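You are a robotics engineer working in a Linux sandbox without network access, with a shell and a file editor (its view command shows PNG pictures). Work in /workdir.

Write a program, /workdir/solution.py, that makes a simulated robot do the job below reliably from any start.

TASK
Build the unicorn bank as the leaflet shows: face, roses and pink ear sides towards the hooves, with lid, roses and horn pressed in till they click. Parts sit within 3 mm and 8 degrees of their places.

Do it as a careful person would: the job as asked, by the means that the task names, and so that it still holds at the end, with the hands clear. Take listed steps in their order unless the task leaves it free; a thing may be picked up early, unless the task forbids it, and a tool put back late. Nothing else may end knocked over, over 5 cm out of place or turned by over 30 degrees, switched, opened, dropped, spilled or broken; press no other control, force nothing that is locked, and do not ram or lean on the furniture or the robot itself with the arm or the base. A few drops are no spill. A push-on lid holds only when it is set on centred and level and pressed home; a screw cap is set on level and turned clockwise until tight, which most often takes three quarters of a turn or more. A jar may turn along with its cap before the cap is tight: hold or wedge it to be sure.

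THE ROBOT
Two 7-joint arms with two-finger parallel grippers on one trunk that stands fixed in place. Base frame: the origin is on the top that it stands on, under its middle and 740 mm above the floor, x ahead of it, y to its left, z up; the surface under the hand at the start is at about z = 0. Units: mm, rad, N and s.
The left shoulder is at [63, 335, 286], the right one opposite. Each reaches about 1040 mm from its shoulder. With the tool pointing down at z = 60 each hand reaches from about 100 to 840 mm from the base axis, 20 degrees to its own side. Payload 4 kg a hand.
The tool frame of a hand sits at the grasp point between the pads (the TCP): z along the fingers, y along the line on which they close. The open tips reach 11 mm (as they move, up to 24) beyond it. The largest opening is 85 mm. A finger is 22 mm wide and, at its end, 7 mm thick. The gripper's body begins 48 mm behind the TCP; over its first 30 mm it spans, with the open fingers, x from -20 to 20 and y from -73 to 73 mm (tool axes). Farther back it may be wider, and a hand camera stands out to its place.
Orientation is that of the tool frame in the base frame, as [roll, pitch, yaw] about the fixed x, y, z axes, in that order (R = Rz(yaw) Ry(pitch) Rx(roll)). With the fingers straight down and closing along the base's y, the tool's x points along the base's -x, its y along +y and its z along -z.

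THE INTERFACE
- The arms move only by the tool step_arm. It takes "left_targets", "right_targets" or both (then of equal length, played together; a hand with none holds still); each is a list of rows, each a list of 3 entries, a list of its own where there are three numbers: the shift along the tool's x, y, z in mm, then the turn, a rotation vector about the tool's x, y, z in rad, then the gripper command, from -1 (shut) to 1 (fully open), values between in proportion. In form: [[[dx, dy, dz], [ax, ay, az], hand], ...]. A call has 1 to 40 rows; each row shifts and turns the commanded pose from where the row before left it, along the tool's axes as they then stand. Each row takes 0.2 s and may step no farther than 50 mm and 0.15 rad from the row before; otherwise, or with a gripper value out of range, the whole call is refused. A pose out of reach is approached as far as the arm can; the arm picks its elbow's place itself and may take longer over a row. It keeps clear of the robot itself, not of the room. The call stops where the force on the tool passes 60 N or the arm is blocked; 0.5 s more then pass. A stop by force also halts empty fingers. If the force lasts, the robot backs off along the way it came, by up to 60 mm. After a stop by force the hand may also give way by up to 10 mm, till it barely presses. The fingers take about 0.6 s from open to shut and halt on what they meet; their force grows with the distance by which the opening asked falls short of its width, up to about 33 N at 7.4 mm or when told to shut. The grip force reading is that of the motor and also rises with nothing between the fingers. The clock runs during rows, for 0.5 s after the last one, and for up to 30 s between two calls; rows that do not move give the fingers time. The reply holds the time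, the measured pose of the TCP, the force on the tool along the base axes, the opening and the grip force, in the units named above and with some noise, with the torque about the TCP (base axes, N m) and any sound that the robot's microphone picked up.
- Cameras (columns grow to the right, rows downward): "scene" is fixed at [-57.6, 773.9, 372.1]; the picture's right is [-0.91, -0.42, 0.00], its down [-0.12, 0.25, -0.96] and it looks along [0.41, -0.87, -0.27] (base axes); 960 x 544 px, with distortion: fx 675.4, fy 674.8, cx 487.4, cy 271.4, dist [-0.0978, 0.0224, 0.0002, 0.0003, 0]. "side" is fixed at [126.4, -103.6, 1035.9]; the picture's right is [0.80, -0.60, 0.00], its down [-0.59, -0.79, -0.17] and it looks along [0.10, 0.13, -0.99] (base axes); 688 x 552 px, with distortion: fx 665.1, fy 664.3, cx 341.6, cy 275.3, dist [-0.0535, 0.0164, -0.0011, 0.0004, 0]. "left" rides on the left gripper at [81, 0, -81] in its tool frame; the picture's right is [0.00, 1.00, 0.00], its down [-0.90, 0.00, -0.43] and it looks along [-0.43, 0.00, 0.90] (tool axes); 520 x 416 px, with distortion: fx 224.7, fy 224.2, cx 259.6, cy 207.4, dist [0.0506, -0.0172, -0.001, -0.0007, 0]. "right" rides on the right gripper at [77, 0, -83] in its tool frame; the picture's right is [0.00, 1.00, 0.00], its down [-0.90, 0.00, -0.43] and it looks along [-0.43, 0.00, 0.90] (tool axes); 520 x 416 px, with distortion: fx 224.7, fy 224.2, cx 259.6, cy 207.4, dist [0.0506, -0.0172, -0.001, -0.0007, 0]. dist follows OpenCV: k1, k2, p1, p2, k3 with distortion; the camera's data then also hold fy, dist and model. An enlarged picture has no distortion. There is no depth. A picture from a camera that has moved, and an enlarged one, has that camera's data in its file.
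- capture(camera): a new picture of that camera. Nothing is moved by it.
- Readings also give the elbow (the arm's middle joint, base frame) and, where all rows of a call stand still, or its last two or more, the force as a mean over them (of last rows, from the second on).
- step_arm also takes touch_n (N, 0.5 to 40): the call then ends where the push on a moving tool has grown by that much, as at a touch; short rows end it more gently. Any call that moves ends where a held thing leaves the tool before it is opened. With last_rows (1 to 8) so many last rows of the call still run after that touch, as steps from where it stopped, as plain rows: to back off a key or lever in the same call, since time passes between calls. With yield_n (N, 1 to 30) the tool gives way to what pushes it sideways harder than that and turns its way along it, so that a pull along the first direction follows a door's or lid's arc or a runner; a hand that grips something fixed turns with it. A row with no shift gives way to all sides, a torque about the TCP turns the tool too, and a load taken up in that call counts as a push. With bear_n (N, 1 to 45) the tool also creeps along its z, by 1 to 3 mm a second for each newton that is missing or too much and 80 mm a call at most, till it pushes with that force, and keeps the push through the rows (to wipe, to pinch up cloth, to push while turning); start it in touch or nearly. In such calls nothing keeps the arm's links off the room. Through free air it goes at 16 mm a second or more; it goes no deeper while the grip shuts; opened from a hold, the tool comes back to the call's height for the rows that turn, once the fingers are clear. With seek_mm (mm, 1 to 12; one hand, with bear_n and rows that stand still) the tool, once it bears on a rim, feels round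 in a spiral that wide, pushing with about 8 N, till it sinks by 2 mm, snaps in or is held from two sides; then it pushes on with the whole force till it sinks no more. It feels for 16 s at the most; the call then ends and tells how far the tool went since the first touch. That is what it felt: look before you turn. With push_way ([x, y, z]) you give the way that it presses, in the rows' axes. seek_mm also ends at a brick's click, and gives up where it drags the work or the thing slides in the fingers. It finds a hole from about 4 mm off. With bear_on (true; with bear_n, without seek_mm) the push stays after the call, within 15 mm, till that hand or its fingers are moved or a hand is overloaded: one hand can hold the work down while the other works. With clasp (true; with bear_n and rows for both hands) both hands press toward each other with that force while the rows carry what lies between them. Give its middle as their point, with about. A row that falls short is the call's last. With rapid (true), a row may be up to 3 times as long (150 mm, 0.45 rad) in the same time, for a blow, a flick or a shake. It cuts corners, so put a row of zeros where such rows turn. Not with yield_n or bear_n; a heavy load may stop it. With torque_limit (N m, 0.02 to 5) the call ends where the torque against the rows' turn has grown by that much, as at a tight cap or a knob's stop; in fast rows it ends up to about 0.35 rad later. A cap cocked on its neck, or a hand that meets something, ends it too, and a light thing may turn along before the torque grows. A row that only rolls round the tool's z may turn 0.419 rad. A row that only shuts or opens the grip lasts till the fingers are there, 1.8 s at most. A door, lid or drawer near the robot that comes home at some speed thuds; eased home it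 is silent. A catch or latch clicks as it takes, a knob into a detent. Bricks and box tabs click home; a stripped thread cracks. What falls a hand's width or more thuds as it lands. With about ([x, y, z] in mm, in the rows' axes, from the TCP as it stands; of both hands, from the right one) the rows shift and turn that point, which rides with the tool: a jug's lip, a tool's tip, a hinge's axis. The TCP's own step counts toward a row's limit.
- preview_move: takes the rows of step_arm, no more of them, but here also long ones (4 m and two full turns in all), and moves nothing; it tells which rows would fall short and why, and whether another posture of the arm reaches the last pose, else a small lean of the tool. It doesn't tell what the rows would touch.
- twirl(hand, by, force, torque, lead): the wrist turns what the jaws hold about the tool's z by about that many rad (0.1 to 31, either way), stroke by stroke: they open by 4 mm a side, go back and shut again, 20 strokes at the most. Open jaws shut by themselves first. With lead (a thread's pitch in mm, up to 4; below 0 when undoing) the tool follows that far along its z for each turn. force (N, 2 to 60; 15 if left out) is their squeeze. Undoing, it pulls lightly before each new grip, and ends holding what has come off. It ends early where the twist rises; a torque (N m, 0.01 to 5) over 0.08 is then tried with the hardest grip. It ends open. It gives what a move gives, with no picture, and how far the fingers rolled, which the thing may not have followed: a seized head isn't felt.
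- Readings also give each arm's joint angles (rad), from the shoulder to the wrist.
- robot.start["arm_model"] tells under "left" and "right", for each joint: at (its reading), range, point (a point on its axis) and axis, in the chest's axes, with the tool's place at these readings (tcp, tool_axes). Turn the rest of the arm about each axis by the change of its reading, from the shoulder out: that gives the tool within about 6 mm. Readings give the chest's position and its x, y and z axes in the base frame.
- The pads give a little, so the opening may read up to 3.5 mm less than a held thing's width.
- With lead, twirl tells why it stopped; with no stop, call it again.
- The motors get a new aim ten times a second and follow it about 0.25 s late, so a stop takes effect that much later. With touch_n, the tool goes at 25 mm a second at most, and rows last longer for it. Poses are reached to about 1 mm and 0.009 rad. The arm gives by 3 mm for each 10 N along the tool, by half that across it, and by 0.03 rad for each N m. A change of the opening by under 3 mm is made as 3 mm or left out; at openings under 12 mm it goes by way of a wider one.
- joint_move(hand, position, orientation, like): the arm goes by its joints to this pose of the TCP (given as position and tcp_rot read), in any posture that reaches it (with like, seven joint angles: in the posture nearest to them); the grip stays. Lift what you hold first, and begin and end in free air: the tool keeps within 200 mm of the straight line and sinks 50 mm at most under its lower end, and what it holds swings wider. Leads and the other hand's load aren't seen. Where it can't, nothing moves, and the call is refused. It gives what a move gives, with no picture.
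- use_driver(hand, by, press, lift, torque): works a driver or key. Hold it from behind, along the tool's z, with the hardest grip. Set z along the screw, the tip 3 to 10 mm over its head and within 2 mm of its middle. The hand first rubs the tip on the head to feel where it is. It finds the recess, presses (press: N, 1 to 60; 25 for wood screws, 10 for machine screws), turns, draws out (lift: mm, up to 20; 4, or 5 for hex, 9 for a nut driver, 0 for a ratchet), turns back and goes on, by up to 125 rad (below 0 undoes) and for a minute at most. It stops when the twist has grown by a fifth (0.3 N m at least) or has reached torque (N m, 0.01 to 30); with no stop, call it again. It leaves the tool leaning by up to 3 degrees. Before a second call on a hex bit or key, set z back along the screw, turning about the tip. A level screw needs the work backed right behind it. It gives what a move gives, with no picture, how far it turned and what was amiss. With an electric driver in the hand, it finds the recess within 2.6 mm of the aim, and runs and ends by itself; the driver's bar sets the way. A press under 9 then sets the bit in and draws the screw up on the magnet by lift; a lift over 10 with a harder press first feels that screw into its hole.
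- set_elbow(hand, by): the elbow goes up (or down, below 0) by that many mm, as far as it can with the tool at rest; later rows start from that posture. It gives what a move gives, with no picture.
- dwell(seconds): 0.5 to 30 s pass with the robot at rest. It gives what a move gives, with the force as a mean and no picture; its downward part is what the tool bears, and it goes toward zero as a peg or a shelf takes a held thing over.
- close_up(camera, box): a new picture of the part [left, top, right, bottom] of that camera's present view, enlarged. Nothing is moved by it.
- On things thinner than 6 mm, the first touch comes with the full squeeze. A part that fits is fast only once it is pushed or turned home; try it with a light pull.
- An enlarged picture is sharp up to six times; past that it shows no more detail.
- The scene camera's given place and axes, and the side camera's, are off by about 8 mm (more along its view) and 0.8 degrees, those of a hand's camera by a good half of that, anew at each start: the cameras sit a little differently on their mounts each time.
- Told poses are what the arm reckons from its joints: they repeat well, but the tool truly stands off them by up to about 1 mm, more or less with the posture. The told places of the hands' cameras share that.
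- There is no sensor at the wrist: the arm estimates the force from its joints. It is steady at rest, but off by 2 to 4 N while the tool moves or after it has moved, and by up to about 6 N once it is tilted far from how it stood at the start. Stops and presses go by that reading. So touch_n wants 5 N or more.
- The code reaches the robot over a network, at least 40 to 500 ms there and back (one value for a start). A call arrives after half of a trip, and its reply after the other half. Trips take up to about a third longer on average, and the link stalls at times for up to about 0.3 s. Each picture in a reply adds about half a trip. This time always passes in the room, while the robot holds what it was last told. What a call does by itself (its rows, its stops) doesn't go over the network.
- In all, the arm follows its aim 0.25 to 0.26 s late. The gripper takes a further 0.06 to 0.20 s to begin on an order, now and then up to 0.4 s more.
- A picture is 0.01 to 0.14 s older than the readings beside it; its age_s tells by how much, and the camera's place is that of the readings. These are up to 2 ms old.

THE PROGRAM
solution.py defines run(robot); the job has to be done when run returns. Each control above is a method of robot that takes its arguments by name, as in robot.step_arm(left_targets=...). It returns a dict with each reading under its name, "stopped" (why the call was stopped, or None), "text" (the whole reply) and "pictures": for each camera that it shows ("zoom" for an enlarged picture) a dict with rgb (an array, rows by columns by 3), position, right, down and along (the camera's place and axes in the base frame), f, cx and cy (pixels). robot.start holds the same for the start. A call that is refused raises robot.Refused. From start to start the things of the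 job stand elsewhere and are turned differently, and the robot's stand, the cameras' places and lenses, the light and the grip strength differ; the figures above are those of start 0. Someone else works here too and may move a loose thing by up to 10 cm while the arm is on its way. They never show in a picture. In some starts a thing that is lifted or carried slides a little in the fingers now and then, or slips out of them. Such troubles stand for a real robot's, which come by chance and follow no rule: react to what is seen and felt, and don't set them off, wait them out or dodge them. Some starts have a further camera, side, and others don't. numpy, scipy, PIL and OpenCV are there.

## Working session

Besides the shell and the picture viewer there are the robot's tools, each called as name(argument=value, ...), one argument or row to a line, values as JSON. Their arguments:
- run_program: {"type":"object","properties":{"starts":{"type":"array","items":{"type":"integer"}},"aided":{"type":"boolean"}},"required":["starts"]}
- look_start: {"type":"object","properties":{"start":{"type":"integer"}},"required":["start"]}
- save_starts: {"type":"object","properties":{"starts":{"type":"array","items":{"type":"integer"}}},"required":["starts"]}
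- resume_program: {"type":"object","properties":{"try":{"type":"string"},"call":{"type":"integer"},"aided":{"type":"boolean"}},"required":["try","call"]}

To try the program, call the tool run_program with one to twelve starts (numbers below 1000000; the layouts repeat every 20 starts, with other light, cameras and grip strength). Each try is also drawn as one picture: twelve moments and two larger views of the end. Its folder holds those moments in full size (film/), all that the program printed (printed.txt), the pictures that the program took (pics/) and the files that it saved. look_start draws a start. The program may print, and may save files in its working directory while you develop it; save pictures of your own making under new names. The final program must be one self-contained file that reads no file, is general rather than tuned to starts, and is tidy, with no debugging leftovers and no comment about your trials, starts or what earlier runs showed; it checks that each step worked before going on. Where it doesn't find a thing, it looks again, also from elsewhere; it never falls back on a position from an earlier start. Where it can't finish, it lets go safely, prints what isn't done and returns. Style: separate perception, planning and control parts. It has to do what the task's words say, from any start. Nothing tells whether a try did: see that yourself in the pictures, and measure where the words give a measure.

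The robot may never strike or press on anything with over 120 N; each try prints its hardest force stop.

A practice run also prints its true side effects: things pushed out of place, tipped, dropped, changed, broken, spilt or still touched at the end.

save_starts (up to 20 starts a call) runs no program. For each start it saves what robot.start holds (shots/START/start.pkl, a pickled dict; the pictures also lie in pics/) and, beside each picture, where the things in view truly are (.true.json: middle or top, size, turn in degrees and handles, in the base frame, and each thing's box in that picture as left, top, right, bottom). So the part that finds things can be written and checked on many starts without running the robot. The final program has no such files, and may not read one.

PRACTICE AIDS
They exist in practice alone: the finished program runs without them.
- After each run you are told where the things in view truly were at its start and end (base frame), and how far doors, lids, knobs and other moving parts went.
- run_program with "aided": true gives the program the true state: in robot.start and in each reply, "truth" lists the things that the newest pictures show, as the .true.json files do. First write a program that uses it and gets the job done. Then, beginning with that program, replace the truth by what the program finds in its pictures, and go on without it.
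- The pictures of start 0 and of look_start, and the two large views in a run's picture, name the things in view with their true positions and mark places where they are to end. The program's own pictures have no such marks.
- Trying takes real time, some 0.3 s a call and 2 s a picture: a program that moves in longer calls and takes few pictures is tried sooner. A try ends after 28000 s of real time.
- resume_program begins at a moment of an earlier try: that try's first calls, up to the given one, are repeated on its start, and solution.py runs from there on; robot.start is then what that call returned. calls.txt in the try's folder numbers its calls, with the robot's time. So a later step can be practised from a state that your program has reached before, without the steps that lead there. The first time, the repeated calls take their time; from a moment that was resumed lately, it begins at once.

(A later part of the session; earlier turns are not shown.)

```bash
    and for low fingers.
    """
    mark = camera.mount[:3, 3] + span * unit(Z - 0.2 * X)
    tools = np.array([frame(rotation, point - rotation @ mark)
                      for rotation in tilted_tools(range(0, 360, 20), range(-45, 46, 15))])
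    lines = unit((tools @ camera.mount)[:, :3, 3] - point)
    sight = as_spheres(point + lines[:, None] * np.arange(22, 130, 8)[:, None])
    blocked = np.clip(1 - gaps(sight, solids).min(1) / 12, 0, 1)
    return tools, lines, 4 * blocked + (np.maximum(0, 110 - tools[:, 2, 3]) / 40) ** 2


def crowding(directions, others, least):
    """By how much each direction comes nearer to some others than that angle."""
    return sum(np.maximum(0, least - angle_between(directions, other)) for other in others)


def peeks(camera, hover, points, blockers):
    """Poses beside and above a hovering tool, with costs for what they hide of some points."""
    shifts = grid(range(-120, 121, 40), range(-120, 121, 40), (0, 50, 100))
    tools, costs = np.array([shifted(hover, shift) for shift in shifts]), norm(shifts) / 100
    for index, tool in enumerate(tools):
        eye = (tool @ camera.mount)[:3, 3]
        local = apply(inverse(tool @ camera.mount), points)
        seen = np.all(np.abs(local[:, :2]) < local[:, 2:] * [0.95, 0.75], axis=1)
        for pose, boxes in blockers:
            seen &= ~hidden(eye, points, tool @ pose, boxes)
        steepness = angle_between(eye - points.mean(0), Z)
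        costs[index] += 8 * (1 - seen.mean()) + 6 * max(0, steepness - 50 * DEG)
    return tools, costs


Handling = namedtuple("Handling", "wide tight loose widths soft entry depths")
Handling.__doc__ = """How a kind of part is handled.

The openings asked for going round it, holding it and letting it go; the range of openings
at which it is held; its width if it is soft; the height above its seat at which it enters
the bank, and the depths at which it may be let go, the best first.
"""
HANDLING = {
    "sleeve": Handling(30, 0, 22, (1.0, 7), None, 86.0, (67,)),
    "lid": Handling(24, 4, 22, (4.3, 9), MANE_SIZE[0], CUP_HEIGHT + LID_DEPTH - LID_SEAT, (6,)),
    "rose": Handling(30, 14, 26, (15, 24), 22.0, PEG_LENGTH, (7, 5.5, 4)),
    "ear": Handling(18, 0, 14, (1.0, 7), EAR_THICKNESS, EAR_TAB[1], (10, 7)),
    "horn": Handling(30, 0, 24, (8, 23), None, PEG_LENGTH, (7, 5.5, 4)),
}
HOVER = 55.0                            # hands come straight down from so high


def pinch(point, pointing, closing, depth, width, offset=0.0):
    """The tool pose at which the pads hold a point, so far from their tips and middles."""
    across = np.cross(closing, pointing)
    return frame(np.column_stack([across, closing, pointing]),
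                 point + pointing * (depth - fingertip(width)) - across * offset)


def sleeve_grasps():
    """Pinches on the wall, by preference upright and with a cheek towards the camera."""
    for angle, side, tilt in grid(np.arange(0, 360, 15) * DEG, (-1, 1), (-20 * DEG, 0, 20 * DEG)):
        closing = side * heading(angle)
        grasp = pinch(47.0 * heading(angle), turn(closing * tilt) @ -Z, closing, 13.0, 4.0)
        camera = apply(grasp, 80 * X) * [1, 1, 0]
        yield grasp, 2 * abs(tilt) + 1.5 * (angle_between(camera, -Y) > 60 * DEG)


def lid_grasps():
    """Pinches on the mane's sides, by preference upright and with the holes in sight."""
    for side, tilt in grid((-1, 1), np.arange(-60, 61, 15) * DEG):
        pointing = turn(X * tilt) @ -Z
        depth = (12.0 - 0.5 * PAD_WIDTH * abs(np.sin(tilt))) / np.cos(tilt)
        grasp = pinch(MANE_FOOT + 15.5 * Z, pointing, side * X, depth, MANE_SIZE[0])
        yield grasp, 1.5 * tilt ** 2 + 0.4 * (grasp[1, 0] > 0)


def ear_grasps():
    """Pinches on the faces, by preference leaning so that the camera sees the tab."""
    for side, tilt in grid((-1, 1), np.arange(-15, 46, 15) * DEG):
        grasp = pinch(19 * Z, turn(Y * side * tilt) @ -Z, side * Y, 10.0, EAR_THICKNESS)
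        yield grasp, 3 * abs(tilt - 30 * DEG)


def peg_grasps(name, slants, sides):
    """Pinches across a turned body, slanting in from its top; side 1 has the camera at the peg."""
    heights = (9, 14, 20, 26) if name == "horn" else (9,)
    for slant, side, height, depth, offset in grid(slants, sides, heights, (3, 4.5, 6.5),
                                                   (-6, -3, 0, 3, 6)):
        pointing = turn(Y * -slant * DEG) @ -Z
        cost = 0.35 * (6.5 - depth) + 0.012 * offset ** 2 + 0.08 * (height - 9)
        yield pinch(height * Z, pointing, side * Y, depth, 19.0, offset), cost


def is_turned(name):
    return kind_of(name) in ("rose", "horn")


def spins(name, step):
    """The turns about its own z that leave a part the same."""
    angles = np.arange(0, 360 if is_turned(name) else 1, step) * DEG
    return np.array([level_frame((0, 0, 0), angle) for angle in angles])


def seatings(room, name, step):
    """The poses at which a part may be let go in the bank, and costs for the shallow ones."""
    handling, poses = HANDLING[kind_of(name)], room.seat(name) @ spins(name, step)
    return (np.vstack([raised(poses, handling.entry - depth) for depth in handling.depths]),
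            np.repeat(0.3 * (handling.depths[0] - np.array(handling.depths)), len(poses)))


def lift_at_bank(name):
    return HOVER + HANDLING[kind_of(name)].depths[0]


def reachable(arm, solids, name, pose, choices):
    """Grasps (n, spins, 4, 4) from a list of (grasp, cost), and their costs where the part is."""
    shapes, costs = map(np.array, zip(*choices))
    spun = spins(name, 12)
    if is_turned(name):
        spun = level_frame((0, 0, 0), np.arctan2(-pose[2, 1], -pose[2, 0])) @ spun
    grasps = spun @ shapes[:, None]
    tools = pose @ grasps
    costs = np.where(tools[..., 2, 2] < -0.4, costs[:, None] + 4 * tools[..., 2, 1] ** 2, np.inf)
    fit = np.isfinite(costs)
    if fit.any():
        costs[fit] += site_costs(arm, tools[fit], HANDLING[kind_of(name)].wide, solids, HOVER)
    return grasps, costs


def flattened(grasps, costs):
    fit = np.isfinite(costs)
    return grasps[fit], costs[fit]


def building_grasps(arm, room, solids, name):
    """The grasps with which an arm can take a part and also set it in, and their costs."""
    choices = peg_grasps(name, (45, 60, 72), (1,)) if is_turned(name) else \
        {"sleeve": sleeve_grasps, "lid": lid_grasps, "ear": ear_grasps}[kind_of(name)]()
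    grasps, costs = reachable(arm, solids, name, room.poses[name], choices)
    fit = np.isfinite(costs.min(1))
    if fit.any():
        poses, depth_costs = seatings(room, name, 20)
        tools = (poses @ grasps[fit, :1]).reshape(-1, 4, 4)
        at_bank = site_costs(arm, tools, HANDLING[kind_of(name)].loose, solids, lift_at_bank(name))
        costs[fit] += (at_bank.reshape(fit.sum(), -1) + depth_costs).min(1)[:, None]
    return flattened(grasps, costs)


def shifting_grasps(arm, room, solids, name):
    """The grasps with which an arm can take a rose or the horn to lay it down afresh."""
    choices = peg_grasps(name, (60, 75, 90, 105, 120, 135), (1, -1))
    choices = [(grasp, cost + (grasp[2, 0] > 0)) for grasp, cost in choices]
    return flattened(*reachable(arm, solids, name, room.poses[name], choices))


def resting_poses(arm, room, solids, name, grip):
    """Poses on bare table from which an arm can build in a rose or the horn, and their costs."""
    tilt, height = (102, 13.9) if name == "horn" else (86, 10.7)
    lying = frame(turn(Y * tilt * DEG), height * Z)
    places = grid(range(170, 451, 35), range(-420, 421, 35), (0,))
    free = gaps(as_spheres(places + 10 * Z), room.things([name]), 70)
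    way = norm(places - room.poses[name][:3, 3])
    places, costs = places[free > 30], (6 - free * 6 / 70 + way / 150)[free > 30]
    best = costs.argsort()[:40]
    poses = np.array([level_frame(place, yaw * DEG) @ frame(place=-middle_of(name, lying) * X)
                      @ lying for place in places[best] for yaw in range(0, 360, 30)])
    usual = pinch(9 * Z, turn(Y * -60 * DEG) @ -Z, Y, 3, 19.0)
    costs = costs[best].repeat(12) + site_costs(arm, poses @ usual, 30, solids, HOVER)
    pointing = inverse(grip)[:3, 2]
    return poses @ level_frame((0, 0, 0), -np.arctan2(pointing[1], pointing[0])), costs


def pressing_tools(room, name):
    """Upright poses at which shut fingertips are just above the spot where a part is pressed."""
    spot = {"lid": (0, -8, 0), "rose": (0, 0, 16), "horn": (0, 0, 59.5)}[kind_of(name)]
    tools = upright_tools(apply(room.poses[name], spot) + Z * (fingertip(0) + 4))
    return tools @ frame(place=Y * PAD_THICKNESS / 2 * (name == "horn"))


def pecks(tool):
    """Level shifts at which to try a seat, mainly in the pads' plane, where parts slide."""
    closing = unit(tool[:3, 1] * [1, 1, 0])
    steps = [(0, 0), (1, 0), (-1, 0), (2, 0), (-2, 0), (0.5, 1), (-0.5, -1), (-0.5, 1), (0.5, -1),
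             (3, 0), (-3, 0)]
    return 1.3 * np.array(steps) @ [np.cross(closing, Z), closing]
E
python3 - <<'E'
def sub(f,a,b):
    s=open(f).read();assert a in s,(f,a);open(f,'w').write(s.replace(a,b,1))
g='/workdir/src/g_control.py'
sub(g,'''        self.hands = [Hand(self, side) for side in ("left", "right")]
''','''        self.hands = [Hand(self, side) for side in ("left", "right")]
        self.clicks = 0                 # how many snaps the microphone has picked up
''')
sub(g,'''        self.readings.update(reply)
''','''        self.readings.update(reply)
        self.clicks += any(sound in str(reply.get("heard")) for sound in ("snap", "click"))
''')
sub(g,'''        stopped = self.play(steps, **options)["stopped"]
        self.aim = self.pose if stopped else goal
        return not stopped
''','''        reply = self.play(steps, **options)
        self.aim = self.pose if reply["stopped"] else goal
        if "out of reach" in reply["text"]:
            self.swing_to(self.posture, self.pose)
            raise OutOfReach(f"the {self.side} arm came to the end of its reach")
        return not reply["stopped"]
''')
sub(g,'''        self.asked = opening
        self.rest(1)
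''','''        if opening != self.asked:
            self.asked = opening
            self.rest(1)
''')
sub(g,'''            if stride(self.posture, posture) < 0.3:
                raise
''','''            if stride(self.posture, posture) < 0.3:
                raise
''')
sub(g,'''        blockers = [(hand.pose, finger_boxes(hand.opening)) for hand in self.rig.hands]
        if self.held not in (None, of):
            blockers += map(boxes_of, placed(self.pose @ self.grip, SHAPES[kind_of(self.held)]))
        return View(reply["pictures"]["zoom"], self.camera, blockers)
''','''        blockers = [(hand.pose @ pose, boxes) for hand in self.rig.hands
                    for pose, boxes in hand.blockers(of)]
        return View(reply["pictures"]["zoom"], self.camera, blockers)

    def load(self):
        """The solids of the held part, in the tool's frame."""
        return [] if self.held is None else placed(self.grip, SHAPES[kind_of(self.held)])

    def blockers(self, of=None):
        return [(np.eye(4), finger_boxes(self.opening))] + \\
            [boxes_of(solid) for solid in self.load() if of != self.held]
''')
sub(g,'''        load = [] if self.held is None else \\
            apply(self.grip, surface_points(SHAPES[kind_of(self.held)]))
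''','''        load = [] if self.held is None else surface_points(self.load())
''')
sub(g,'raise Trouble(f"no clear way','raise OutOfReach(f"no clear way')
sub(g,'''            self.move(raised(nudged(goal, offset), 10))
            self.shift(-10 * Z, pace=2.5)
''','''            if not (self.move(raised(nudged(goal, offset), 10), 10, touch_n=12)
                    and self.shift(-10 * Z, 2.5, touch_n=8)):
                raise Trouble(f"the {self.side} hand met something on its way down")
''')
open(g,'a').write('''
    def rise(self, height):
        """Go straight up, slowly at first; tells whether nothing stopped the hand."""
        return self.shift(12 * Z, 3) and self.shift((height - 12) * Z, 15)

    def grips(self, name):
        least, most = HANDLING[kind_of(name)].widths
        return least < self.opening < most
''')
E
cat > src/h_job.py <<'E'
# ======================================================================================
# The job: keeping track of the things
# ======================================================================================

SMALL_PARTS = ["pink", "blue", "yellow", *EAR_SLOTS, "horn"]
PARTS = ["sleeve", "lid", *SMALL_PARTS]

# Where the hands survey the table from: (side, x, y, yaw in degrees).  Three stations
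# cover it; the others look behind things.
STATIONS = [("right", 310, -250, 0), ("left", 310, 80, 0), ("left", 310, 300, 0),
            ("right", 360, -60, 60), ("right", 380, -380, -40), ("left", 360, 200, -70),
            ("left", 240, -20, 180), ("right", 240, -250, 180), ("left", 330, 480, 30)]
STATION_HEIGHT, PARKING = 380, {"left": (250, 560, 400), "right": (300, -440, 400)}


class Scout:
    """Takes the hand cameras to the things, and keeps the room up to date."""

    def __init__(self, rig, room):
        self.rig, self.room = rig, room
        self.parked = set()
        self.fallen = set()             # the ears that have left their stands

    def park(self, hand):
        if hand not in self.parked:
            hand.travel(self.room, upright_tools(PARKING[hand.side], range(0, 360, 30)))
            self.parked.add(hand)

    def engage(self, hand):
        """Make room for this hand."""
        self.park(hand.other)
        self.parked.discard(hand)

    def loose(self):
        held = [hand.held for hand in self.rig.hands]
        return [name for name in PARTS if name not in self.room.built + held]

    def past_things(self, view, name):
        """The view with all but the boards and the named part taken to block it."""
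        unseen = [name, "board", "rack", *(hand.held for hand in self.rig.hands)]
        return view.past(map(boxes_of, self.room.things(unseen)), 2 if view.camera.calibrated else 8)

    # ---- the whole table ----

    def survey(self, wanted):
        """Look over the table until the cup, the boards and the wanted parts are found."""
        views = []
        for count, (side, x, y, yaw) in enumerate(STATIONS, 1):
            hand = self.rig.hands[side == "right"]
            turned = np.arange(-30, 31, 10)
            try:
                self.engage(hand)
                hand.travel(self.room, upright_tools((x, y, STATION_HEIGHT), yaw + turned),
                            np.abs(turned) / 30)
            except OutOfReach:
                continue
            width, height = hand.camera.size
            views += [hand.picture([int(left * width), 0, int((left + 0.6) * width),
                                    int(0.6 * height)]) for left in (0, 0.4)]
            missing = {"cup", "rack", *wanted} - self.read(views) if count >= 3 else ["table"]
            if not missing:
                return
        raise Trouble(f"not found on the table: {', '.join(sorted(missing))}")

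    def read(self, views):
        """Take into the room what some views of the table show, and return the names."""
        room, loose = self.room, self.loose()
        found = {**find_boards(views), "leaflet": find_leaflet(views)}
        found = {name: pose for name, pose in found.items() if pose is not None}
        model = sleeved_outline if "sleeve" in room.built else foot_outline
        cup = best_fit(find_cup(view, model) for view in views)
        if cup.support > 0.4:
            room.move_bank("cup", raised(cup.pose, -cup.pose[2, 3]))
            found["cup"] = room.poses["cup"]
        fits = {}
        if "sleeve" in loose:
            fits["sleeve"] = best_fit(find_sleeve(view, found.get("cup")) for view in views)
        if "lid" in loose:
            fits["lid"] = best_fit(find_lid(view, frame(place=20 * Z)) for view in views)
        found.update({name: fit.pose for name, fit in fits.items() if fit.support > 0.4})
        if "rack" in found:
            found.update({name: found["rack"] @ frame(place=place)
                          for name, place in EAR_STANDS.items()
                          if name in loose and name not in self.fallen})
        for name in set(loose) - set(found):
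            room.poses.pop(name, None)
        room.poses.update(found)
        for name in ("horn", *ROSE_HOLES):
            pose = self.spot(views, name) if name in loose else None
            if pose is not None:
                room.poses[name] = found[name] = pose
        return set(found)

    def spot(self, views, name):
        """A rough pose for a rose or the horn where most views have a patch of it, or None."""
        sights = [(view, blob) for view in views
                  for blob in peg_blobs(self.past_things(view, name), name, 0)]
        if not sights:
            return None
        places = np.array([blob.place for _, blob in sights])
        votes = (norm(places[:, None] - places) < 25).sum(1)
        ranges = [norm(view.eye - blob.place) for view, blob in sights]
        view, blob = sights[np.argmax(votes - np.array(ranges) / 1000)]
        axis = long_axis(view, blob)[1] if name == "horn" else Z
        return axis_frame(blob.place - EXTENTS[kind_of(name)][0] * axis, axis)

    # ---- one thing at a time ----

    def look(self, hand, name, span, rate, margin=0):
        """A picture of a thing from the side that rate(tools, directions) finds cheapest."""
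        point = middle_of(name, self.room.poses[name])
        others = self.room.built if name in self.room.built else [name]
        tools, lines, costs = viewpoints(hand.camera, point, span, self.room.solids(others))
        hand.travel(self.room, tools, costs + rate(tools, lines))
        return hand.look_at(point, EXTENTS[kind_of(name)][1] + margin)

    def accept(self, name, fit, least):
        if fit.support < least:
            raise Lost(f"the {title(name)} is not where it was seen")
        if name in self.room.built:
            self.room.move_bank(name, fit.pose)
        else:
            self.room.poses[name] = fit.pose

    def calibrate(self, hand):
        """Find how a hand's camera sits on its mount, by looking at the lid from all round."""
        if hand.camera.calibrated:
            return
        sightings, used = [], []

        def rate(tools, lines):
            return (8 * np.maximum(0, angle_between(lines, Z) - 35 * DEG)
                    + 3 * crowding(tools[:, :3, 2], [tool[:3, 2] for tool in used], 45 * DEG)
                    + 2 * crowding(tools[:, :3, 1], [tool[:3, 1] for tool in used], 60 * DEG))

        for span in (210, 165, 210, 165, 190):
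            view = self.look(hand, "lid", span, rate, 8)
            fit = find_lid(view, self.room.poses["lid"])
            self.accept("lid", fit, 0.5)
            used.append(hand.pose)
            sightings.append((view.told, inverse(view.pose) @ fit.pose))
        lid = calibrate(hand.camera, sightings)
        if lid is None:
            raise Trouble("the pictures of the lid do not agree")
        self.accept("lid", Fit(lid, 1), 0)

    def locate(self, hand, name):
        """Measure a loose part's pose from close by."""
        if name not in self.room.poses:
            raise Lost(f"the {title(name)} has not been seen")
        if name == "sleeve":
            self.locate_sleeve(hand)
        elif name == "lid":
            view = self.look(hand, name, 180, lambda _, lines: 3 * angle_between(lines, Z), 10)
            self.accept(name, find_lid(view, self.room.poses[name]), 0.5)
        else:
            self.look_again(hand, name, self.glance(hand, name))

    def locate_sleeve(self, hand):
        """Go round the sleeve until both of its cheeks have been seen."""
        views, cheeks = [], 0

        def rate(_, lines):
            pose, level = self.room.poses["sleeve"], lines * [1, 1, 0]
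            earlier = [(view.eye - pose[:3, 3]) * [1, 1, 0] for view in views]
            side = 3 * angle_between(level, -pose[:3, 1]) + 3 * crowding(level, earlier, 30 * DEG) \
                if cheeks else 3 * crowding(level, earlier, 110 * DEG)
            return side + 6 * np.abs(angle_between(lines, Z) - 42 * DEG)

        for _ in range(6):
            views.append(self.look(hand, "sleeve", 240, rate, 15))
            guess = self.room.poses["sleeve"]
            fit = best_fit(fit_outline(rim_outline, shifted(guess, shift), views[-1:],
                                       (5, 3, 2, 1, 0.6)) for shift in [np.zeros(3), *circle(5, count=5)])
            self.accept("sleeve", fit, 0.45)
            fit = fit_outline(sleeve_outline, fit.pose, views)
            if len(views) > 1 and distance(fit.pose, guess) > 3:
                raise Trouble("the sleeve has moved")
            self.room.poses["sleeve"], cheeks = find_face(views, fit.pose)
            if cheeks == 2:
                return
        if not cheeks:
            raise Trouble("the sleeve's face does not show")

    def glance(self, hand, name):
        """Find a small part in one picture from close by, and return that view."""
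        guess = self.room.poses[name]
        if name in EAR_SLOTS:
            front = guess[:3, :3] @ unit([0, -1, 1])
            view = self.look(hand, name, 190, lambda _, lines: 5 * angle_between(lines, front), 8)
            self.accept(name, find_standing_ear(view, guess), 0.5)
        else:
            view = self.look(hand, name, 190, lambda _, lines: 3 * angle_between(lines, Z), 20)
            floor = LID_SEAT * (guess[2, 3] > LID_SEAT - 20)
            patches = peg_blobs(self.past_things(view, name), name, floor)
            self.accept(name, best_fit(fit_peg_part(view, name, blob) for blob in patches), 0.35)
        return view

    def look_again(self, hand, name, first):
        """Refine a small part's pose with a second picture, from another side."""
        pose = self.room.poses[name]
        before = first.eye - pose[:3, 3]

        def rate(_, lines):
            oblique = lines @ pose[:3, 1] if name in EAR_SLOTS else np.abs(lines @ pose[:3, 2])
            return 2 * oblique + 6 * crowding(lines, [before], 50 * DEG)

        views = [first, self.look(hand, name, 170, rate, 4)]
        self.accept(name, best_fit(
            fit_outline(model_of(name), shifted(pose, unit(before) * depth), views)
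            for depth in (0, -2, 2, -4, 4)), 0.4)

    def confirm(self, hand, name):
        """From just above a part, see that it is still there."""
        pose = self.room.poses[name]
        view = hand.look_at(middle_of(name, pose), EXTENTS[kind_of(name)][1])
        fit = fit_outline(model_of(name), pose, [view], (2, 1.2, 0.8, 0.6), SLIDING)
        if fit.support < 0.3 or distance(fit.pose, pose) > 3:
            raise Trouble(f"the {title(name)} has moved")
        self.room.poses[name] = fit.pose

    def measure_grip(self, hand):
        """See how the held part sits in the fingers."""
        name, tool = hand.held, hand.pose
        if not hand.grips(name):
            raise Lost(f"the {title(name)} has left the fingers")
        guess, soft = tool @ hand.grip, HANDLING[kind_of(name)].soft
        view = hand.look_at(middle_of(name, guess), EXTENTS[kind_of(name)][1] + 4, name)
        model = squeezed(model_of(name, True), tool, min(1, hand.opening / (soft or hand.opening)))
        fit = fit_held(model, name, guess, view, tool)
        if fit.support < 0.35:
            raise Trouble(f"the {title(name)} does not show in the fingers")
        hand.grip = inverse(tool) @ fit.pose

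    # ---- the bank ----

    def track_bank(self, view):
        """Fit the bank as it stands so far."""
        room = self.room
        if "lid" in room.built:
            name, model, freedom = "lid", lid_model(room.filled()), LEVEL
        else:
            name, freedom = "cup", STANDING
            model = sleeved_outline if "sleeve" in room.built else cup_outline
        guess = room.poses[name]
        fit = fit_outline(model, guess, [view], (3, 2, 1, 0.6, 0.6), freedom)
        if fit.support < 0.7:
            fit = best_fit([fit] + [
                fit_outline(model, shifted(guess, shift), [view], (4, 3, 2, 1, 0.6, 0.6), freedom)
                for shift in circle(5, count=6)])
        self.accept(name, fit, 0.45)

    def peek(self, hand):
        """Track the bank from a hand that hovers above it, looking past what it holds."""
        room, hover = self.room, hand.aim
        name = "lid" if "lid" in room.built else "cup"
        marks = np.vstack([circle(49, count=16), circle(25, count=8)] if name == "lid" else
                          [circle(47, CUP_HEIGHT * Z, 16), *[HOOVES * 1.1 + 9 * Z] * 4])
        tools, costs = peeks(hand.camera, hover, apply(room.poses[name], marks), hand.blockers())
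        costs += hand.clearance_costs(room, tools)
        if np.isfinite(costs.min()) and not hand.move(tools[costs.argmin()]):
            raise Trouble(f"the {hand.side} hand was stopped above the bank")
        view = hand.look_at(middle_of(name, room.poses[name]), EXTENTS[name][1])
        hand.move(hover)
        self.track_bank(view)

    def view_bank(self, hand, side=0):
        """Track the bank from above the hooves, to one side if asked, and return the view."""
        name = "lid" if "lid" in self.room.built else "cup"
        front = self.room.poses["cup"][:3, :3] @ unit([0.5 * side, -0.65, 1])
        return self.look(hand, name, 200 if name == "lid" else 260,
                         lambda _, lines: 6 * angle_between(lines, front), 8)


def title(name):
    return f"{name} rose" if name in ROSE_HOLES else name


# ======================================================================================
# The job: building
# ======================================================================================

ATTEMPTS = 7
CLICKING = ["lid", *ROSE_HOLES, "horn"]
PRESS_LIMIT = 35.0


class Builder:
    """Fetches each part, sets it in, checks it and presses it home."""

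    def __init__(self, robot):
        self.rig, self.room = Rig(robot), Room()
        self.scout = Scout(self.rig, self.room)
        self.clicked = set()
        self.done = set()

    def build(self):
        self.scout.survey(["sleeve", "lid"])
        for name in ("sleeve", "lid"):
            if not self.persist(name):
                return
        for hand in self.rig.hands:
            self.prepare(hand)
        self.scout.survey([])
        for name in SMALL_PARTS:
            self.persist(name)
        for name in SMALL_PARTS:
            if name not in self.done:
                self.persist(name)

    def prepare(self, hand):
        self.scout.engage(hand)
        self.scout.calibrate(hand)

    def nearer_hand(self, name):
        pose = self.room.poses.get(name, np.eye(4))
        return self.rig.hands[int(pose[1, 3] < -30)]

    def persist(self, name):
        """Work on one part until it is done, recovering from what goes wrong."""
        lost, switched = False, False
        for _ in range(ATTEMPTS):
            try:
                if lost:
                    lost = False
                    self.scout.survey([name] if name in self.scout.loose() else [])
                nearer = self.nearer_hand(name)
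                holder = next((hand for hand in self.rig.hands if hand.held), None)
                self.advance(holder or (nearer.other if switched else nearer), name)
                self.done.add(name)
                return True
            except Trouble as trouble:
                print(f"{title(name)}: {trouble}")
                lost = isinstance(trouble, Lost)
                switched ^= isinstance(trouble, OutOfReach)
                self.withdraw()
        return False

    def advance(self, hand, name):
        """Do what is still to be done for one part."""
        self.prepare(hand)
        if name not in self.room.built:
            if hand.held is None:
                self.fetch(hand, name)
            self.set_in(hand, name)
        self.check(hand, name)
        if name in CLICKING and name not in self.clicked:
            self.press(hand, name)

    def withdraw(self):
        """Take the hands up from the work, and note what they have lost."""
        for hand in self.rig.hands:
            if hand.held and not hand.grips(hand.held):
                self.room.poses.pop(hand.held, None)
                hand.held = None
            if hand.floor is not None:
                hand.leave()

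    # ---- taking ----

    def fetch(self, hand, name):
        """Take a part so that it can be set in; a rose or the horn may be laid afresh first."""
        room = self.room
        for _ in range(3):
            if name in room.poses and name in SMALL_PARTS:
                for other in set(self.scout.loose()) & set(room.poses) - {name}:
                    if distance(room.poses[other], room.poses[name]) < 85:
                        self.scout.glance(hand, other)
            self.scout.locate(hand, name)
            solids = hand.obstacles(room, [name])
            grasps, costs = building_grasps(hand.arm, room, solids, name)
            if len(grasps):
                return self.pick(hand, name, grasps, costs)
            if is_turned(name):
                grasps, costs = shifting_grasps(hand.arm, room, solids, name)
            if not len(grasps):
                break
            self.pick(hand, name, grasps, costs)
            self.lay_down(hand, name)
        raise OutOfReach(f"the {hand.side} hand has no grasp for it")

    def pick(self, hand, name, grasps, costs):
        room, handling = self.room, HANDLING[kind_of(name)]
        hand.set_opening(handling.wide)
        tool = hand.travel(room, room.poses[name] @ grasps, costs, HOVER, among=[name])
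        grasp = inverse(room.poses[name]) @ tool
        self.scout.confirm(hand, name)
        hand.line_up(room.poses[name] @ grasp, 10)
        if not hand.shift(-10 * Z, 2, touch_n=8):
            raise Trouble("the fingers met something beside it")
        hand.set_opening(handling.tight)
        hand.rest(2)
        if not hand.grips(name):
            width = hand.opening
            hand.set_opening(handling.wide)
            raise Trouble(f"the fingers shut to {width:.1f} mm")
        hand.held, hand.grip = name, inverse(hand.pose) @ room.poses[name]
        self.clicked.discard(name)
        hand.leave()

    # ---- putting ----

    def let_go(self, hand):
        name = hand.held
        self.room.poses[name] = hand.pose @ hand.grip
        hand.set_opening(HANDLING[kind_of(name)].loose)
        hand.held = None
        hand.rest(2)
        hand.leave()

    def lay_down(self, hand, name):
        """Lay the held rose or horn on bare table, the way it is best taken."""
        self.scout.measure_grip(hand)
        poses, costs = resting_poses(hand.arm, self.room, hand.obstacles(self.room), name, hand.grip)
        tool = hand.travel(self.room, poses @ inverse(hand.grip), costs, HOVER,
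                           HANDLING[kind_of(name)].loose)
        hand.line_up(tool, 10)
        hand.shift(-10 * Z, 1.5, touch_n=5)
        self.let_go(hand)

    def set_in(self, hand, name):
        """Lower the held part into the bank, and let it go once it is in."""
        room, handling = self.room, HANDLING[kind_of(name)]
        self.scout.measure_grip(hand)
        poses, costs = seatings(room, name, 10)
        tool = hand.travel(room, poses @ inverse(hand.grip), costs, lift_at_bank(name),
                           handling.loose)
        proud = (tool @ hand.grip)[2, 3] - room.seat(name)[2, 3]
        self.scout.peek(hand)
        self.scout.measure_grip(hand)
        seat = raised(room.seat(name), proud)
        if is_turned(name):
            seat = seat @ level_frame((0, 0, 0), yaw_of(inverse(seat) @ hand.pose @ hand.grip))
        tool, clicks = seat @ inverse(hand.grip), self.rig.clicks
        if not any(self.lower(hand, shifted(tool, shift), handling.entry - proud)
                   for shift in pecks(tool)):
            raise Trouble("it does not go in")
        self.let_go(hand)
        room.poses[name] = room.seat(name)
        room.built.append(name)
        if self.rig.clicks > clicks:
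            self.clicked.add(name)

    def lower(self, hand, tool, depth):
        """Feel down to a tool pose at which the part is that deep in; tells whether it entered."""
        hand.line_up(tool, depth + 3)
        goal, opening = raised(hand.aim, -depth - 3), hand.opening
        entered = hand.shift(-(3 + min(depth, 6)) * Z, 0.7, touch_n=5)
        if entered or hand.opening > opening + 0.3:     # a soft part spreads as its fit takes
            hand.move(goal, 3, touch_n=8)
        if not hand.grips(hand.held):
            raise Lost("it has left the fingers")
        return hand.pose[2, 3] - tool[2, 3] < depth - 2

    def check(self, hand, name):
        """See that a part sits where it belongs; if it doesn't, it counts as loose again."""
        room = self.room
        hand.set_opening(MAX_OPENING)
        view = self.scout.view_bank(hand)
        if name != "lid":
            self.scout.track_bank(view)
        if not sits(view, name, room.seat(name)):
            room.built.remove(name)
            raise Trouble("it does not sit in its place")
        if name == "lid":
            room.poses[name] = levelled(find_lid(view, room.seat(name)).pose)

    def press(self, hand, name):
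        """Press on a part with shut fingertips until it clicks."""
        hand.set_opening(0)
        tool = hand.travel(self.room, pressing_tools(self.room, name), 0, 40)
        hand.line_up(tool, 6)
        hand.rest(3)
        idle, clicks = hand.force[2], self.rig.clicks
        hand.shift(-14 * Z, 1, touch_n=5)
        for _ in range(12):
            hand.rest(2)
            if self.rig.clicks > clicks or hand.force[2] - idle > PRESS_LIMIT:
                break
            hand.shift(-2 * Z, 1)
        hand.leave()
        if self.rig.clicks == clicks:
            raise Trouble("it did not click")
        self.clicked.add(name)

    def finish(self):
        self.withdraw()
        for hand in self.rig.hands:
            self.scout.park(hand)
        left = [title(name) for name in PARTS if name not in self.done]
        print(f"Not done: {', '.join(left)}." if left else "The unicorn bank is built.")


def run(robot):
    builder = Builder(robot)
    try:
        builder.build()
    except Trouble as trouble:
        print(trouble)
    builder.finish()
E
```

```text
(no output)
```

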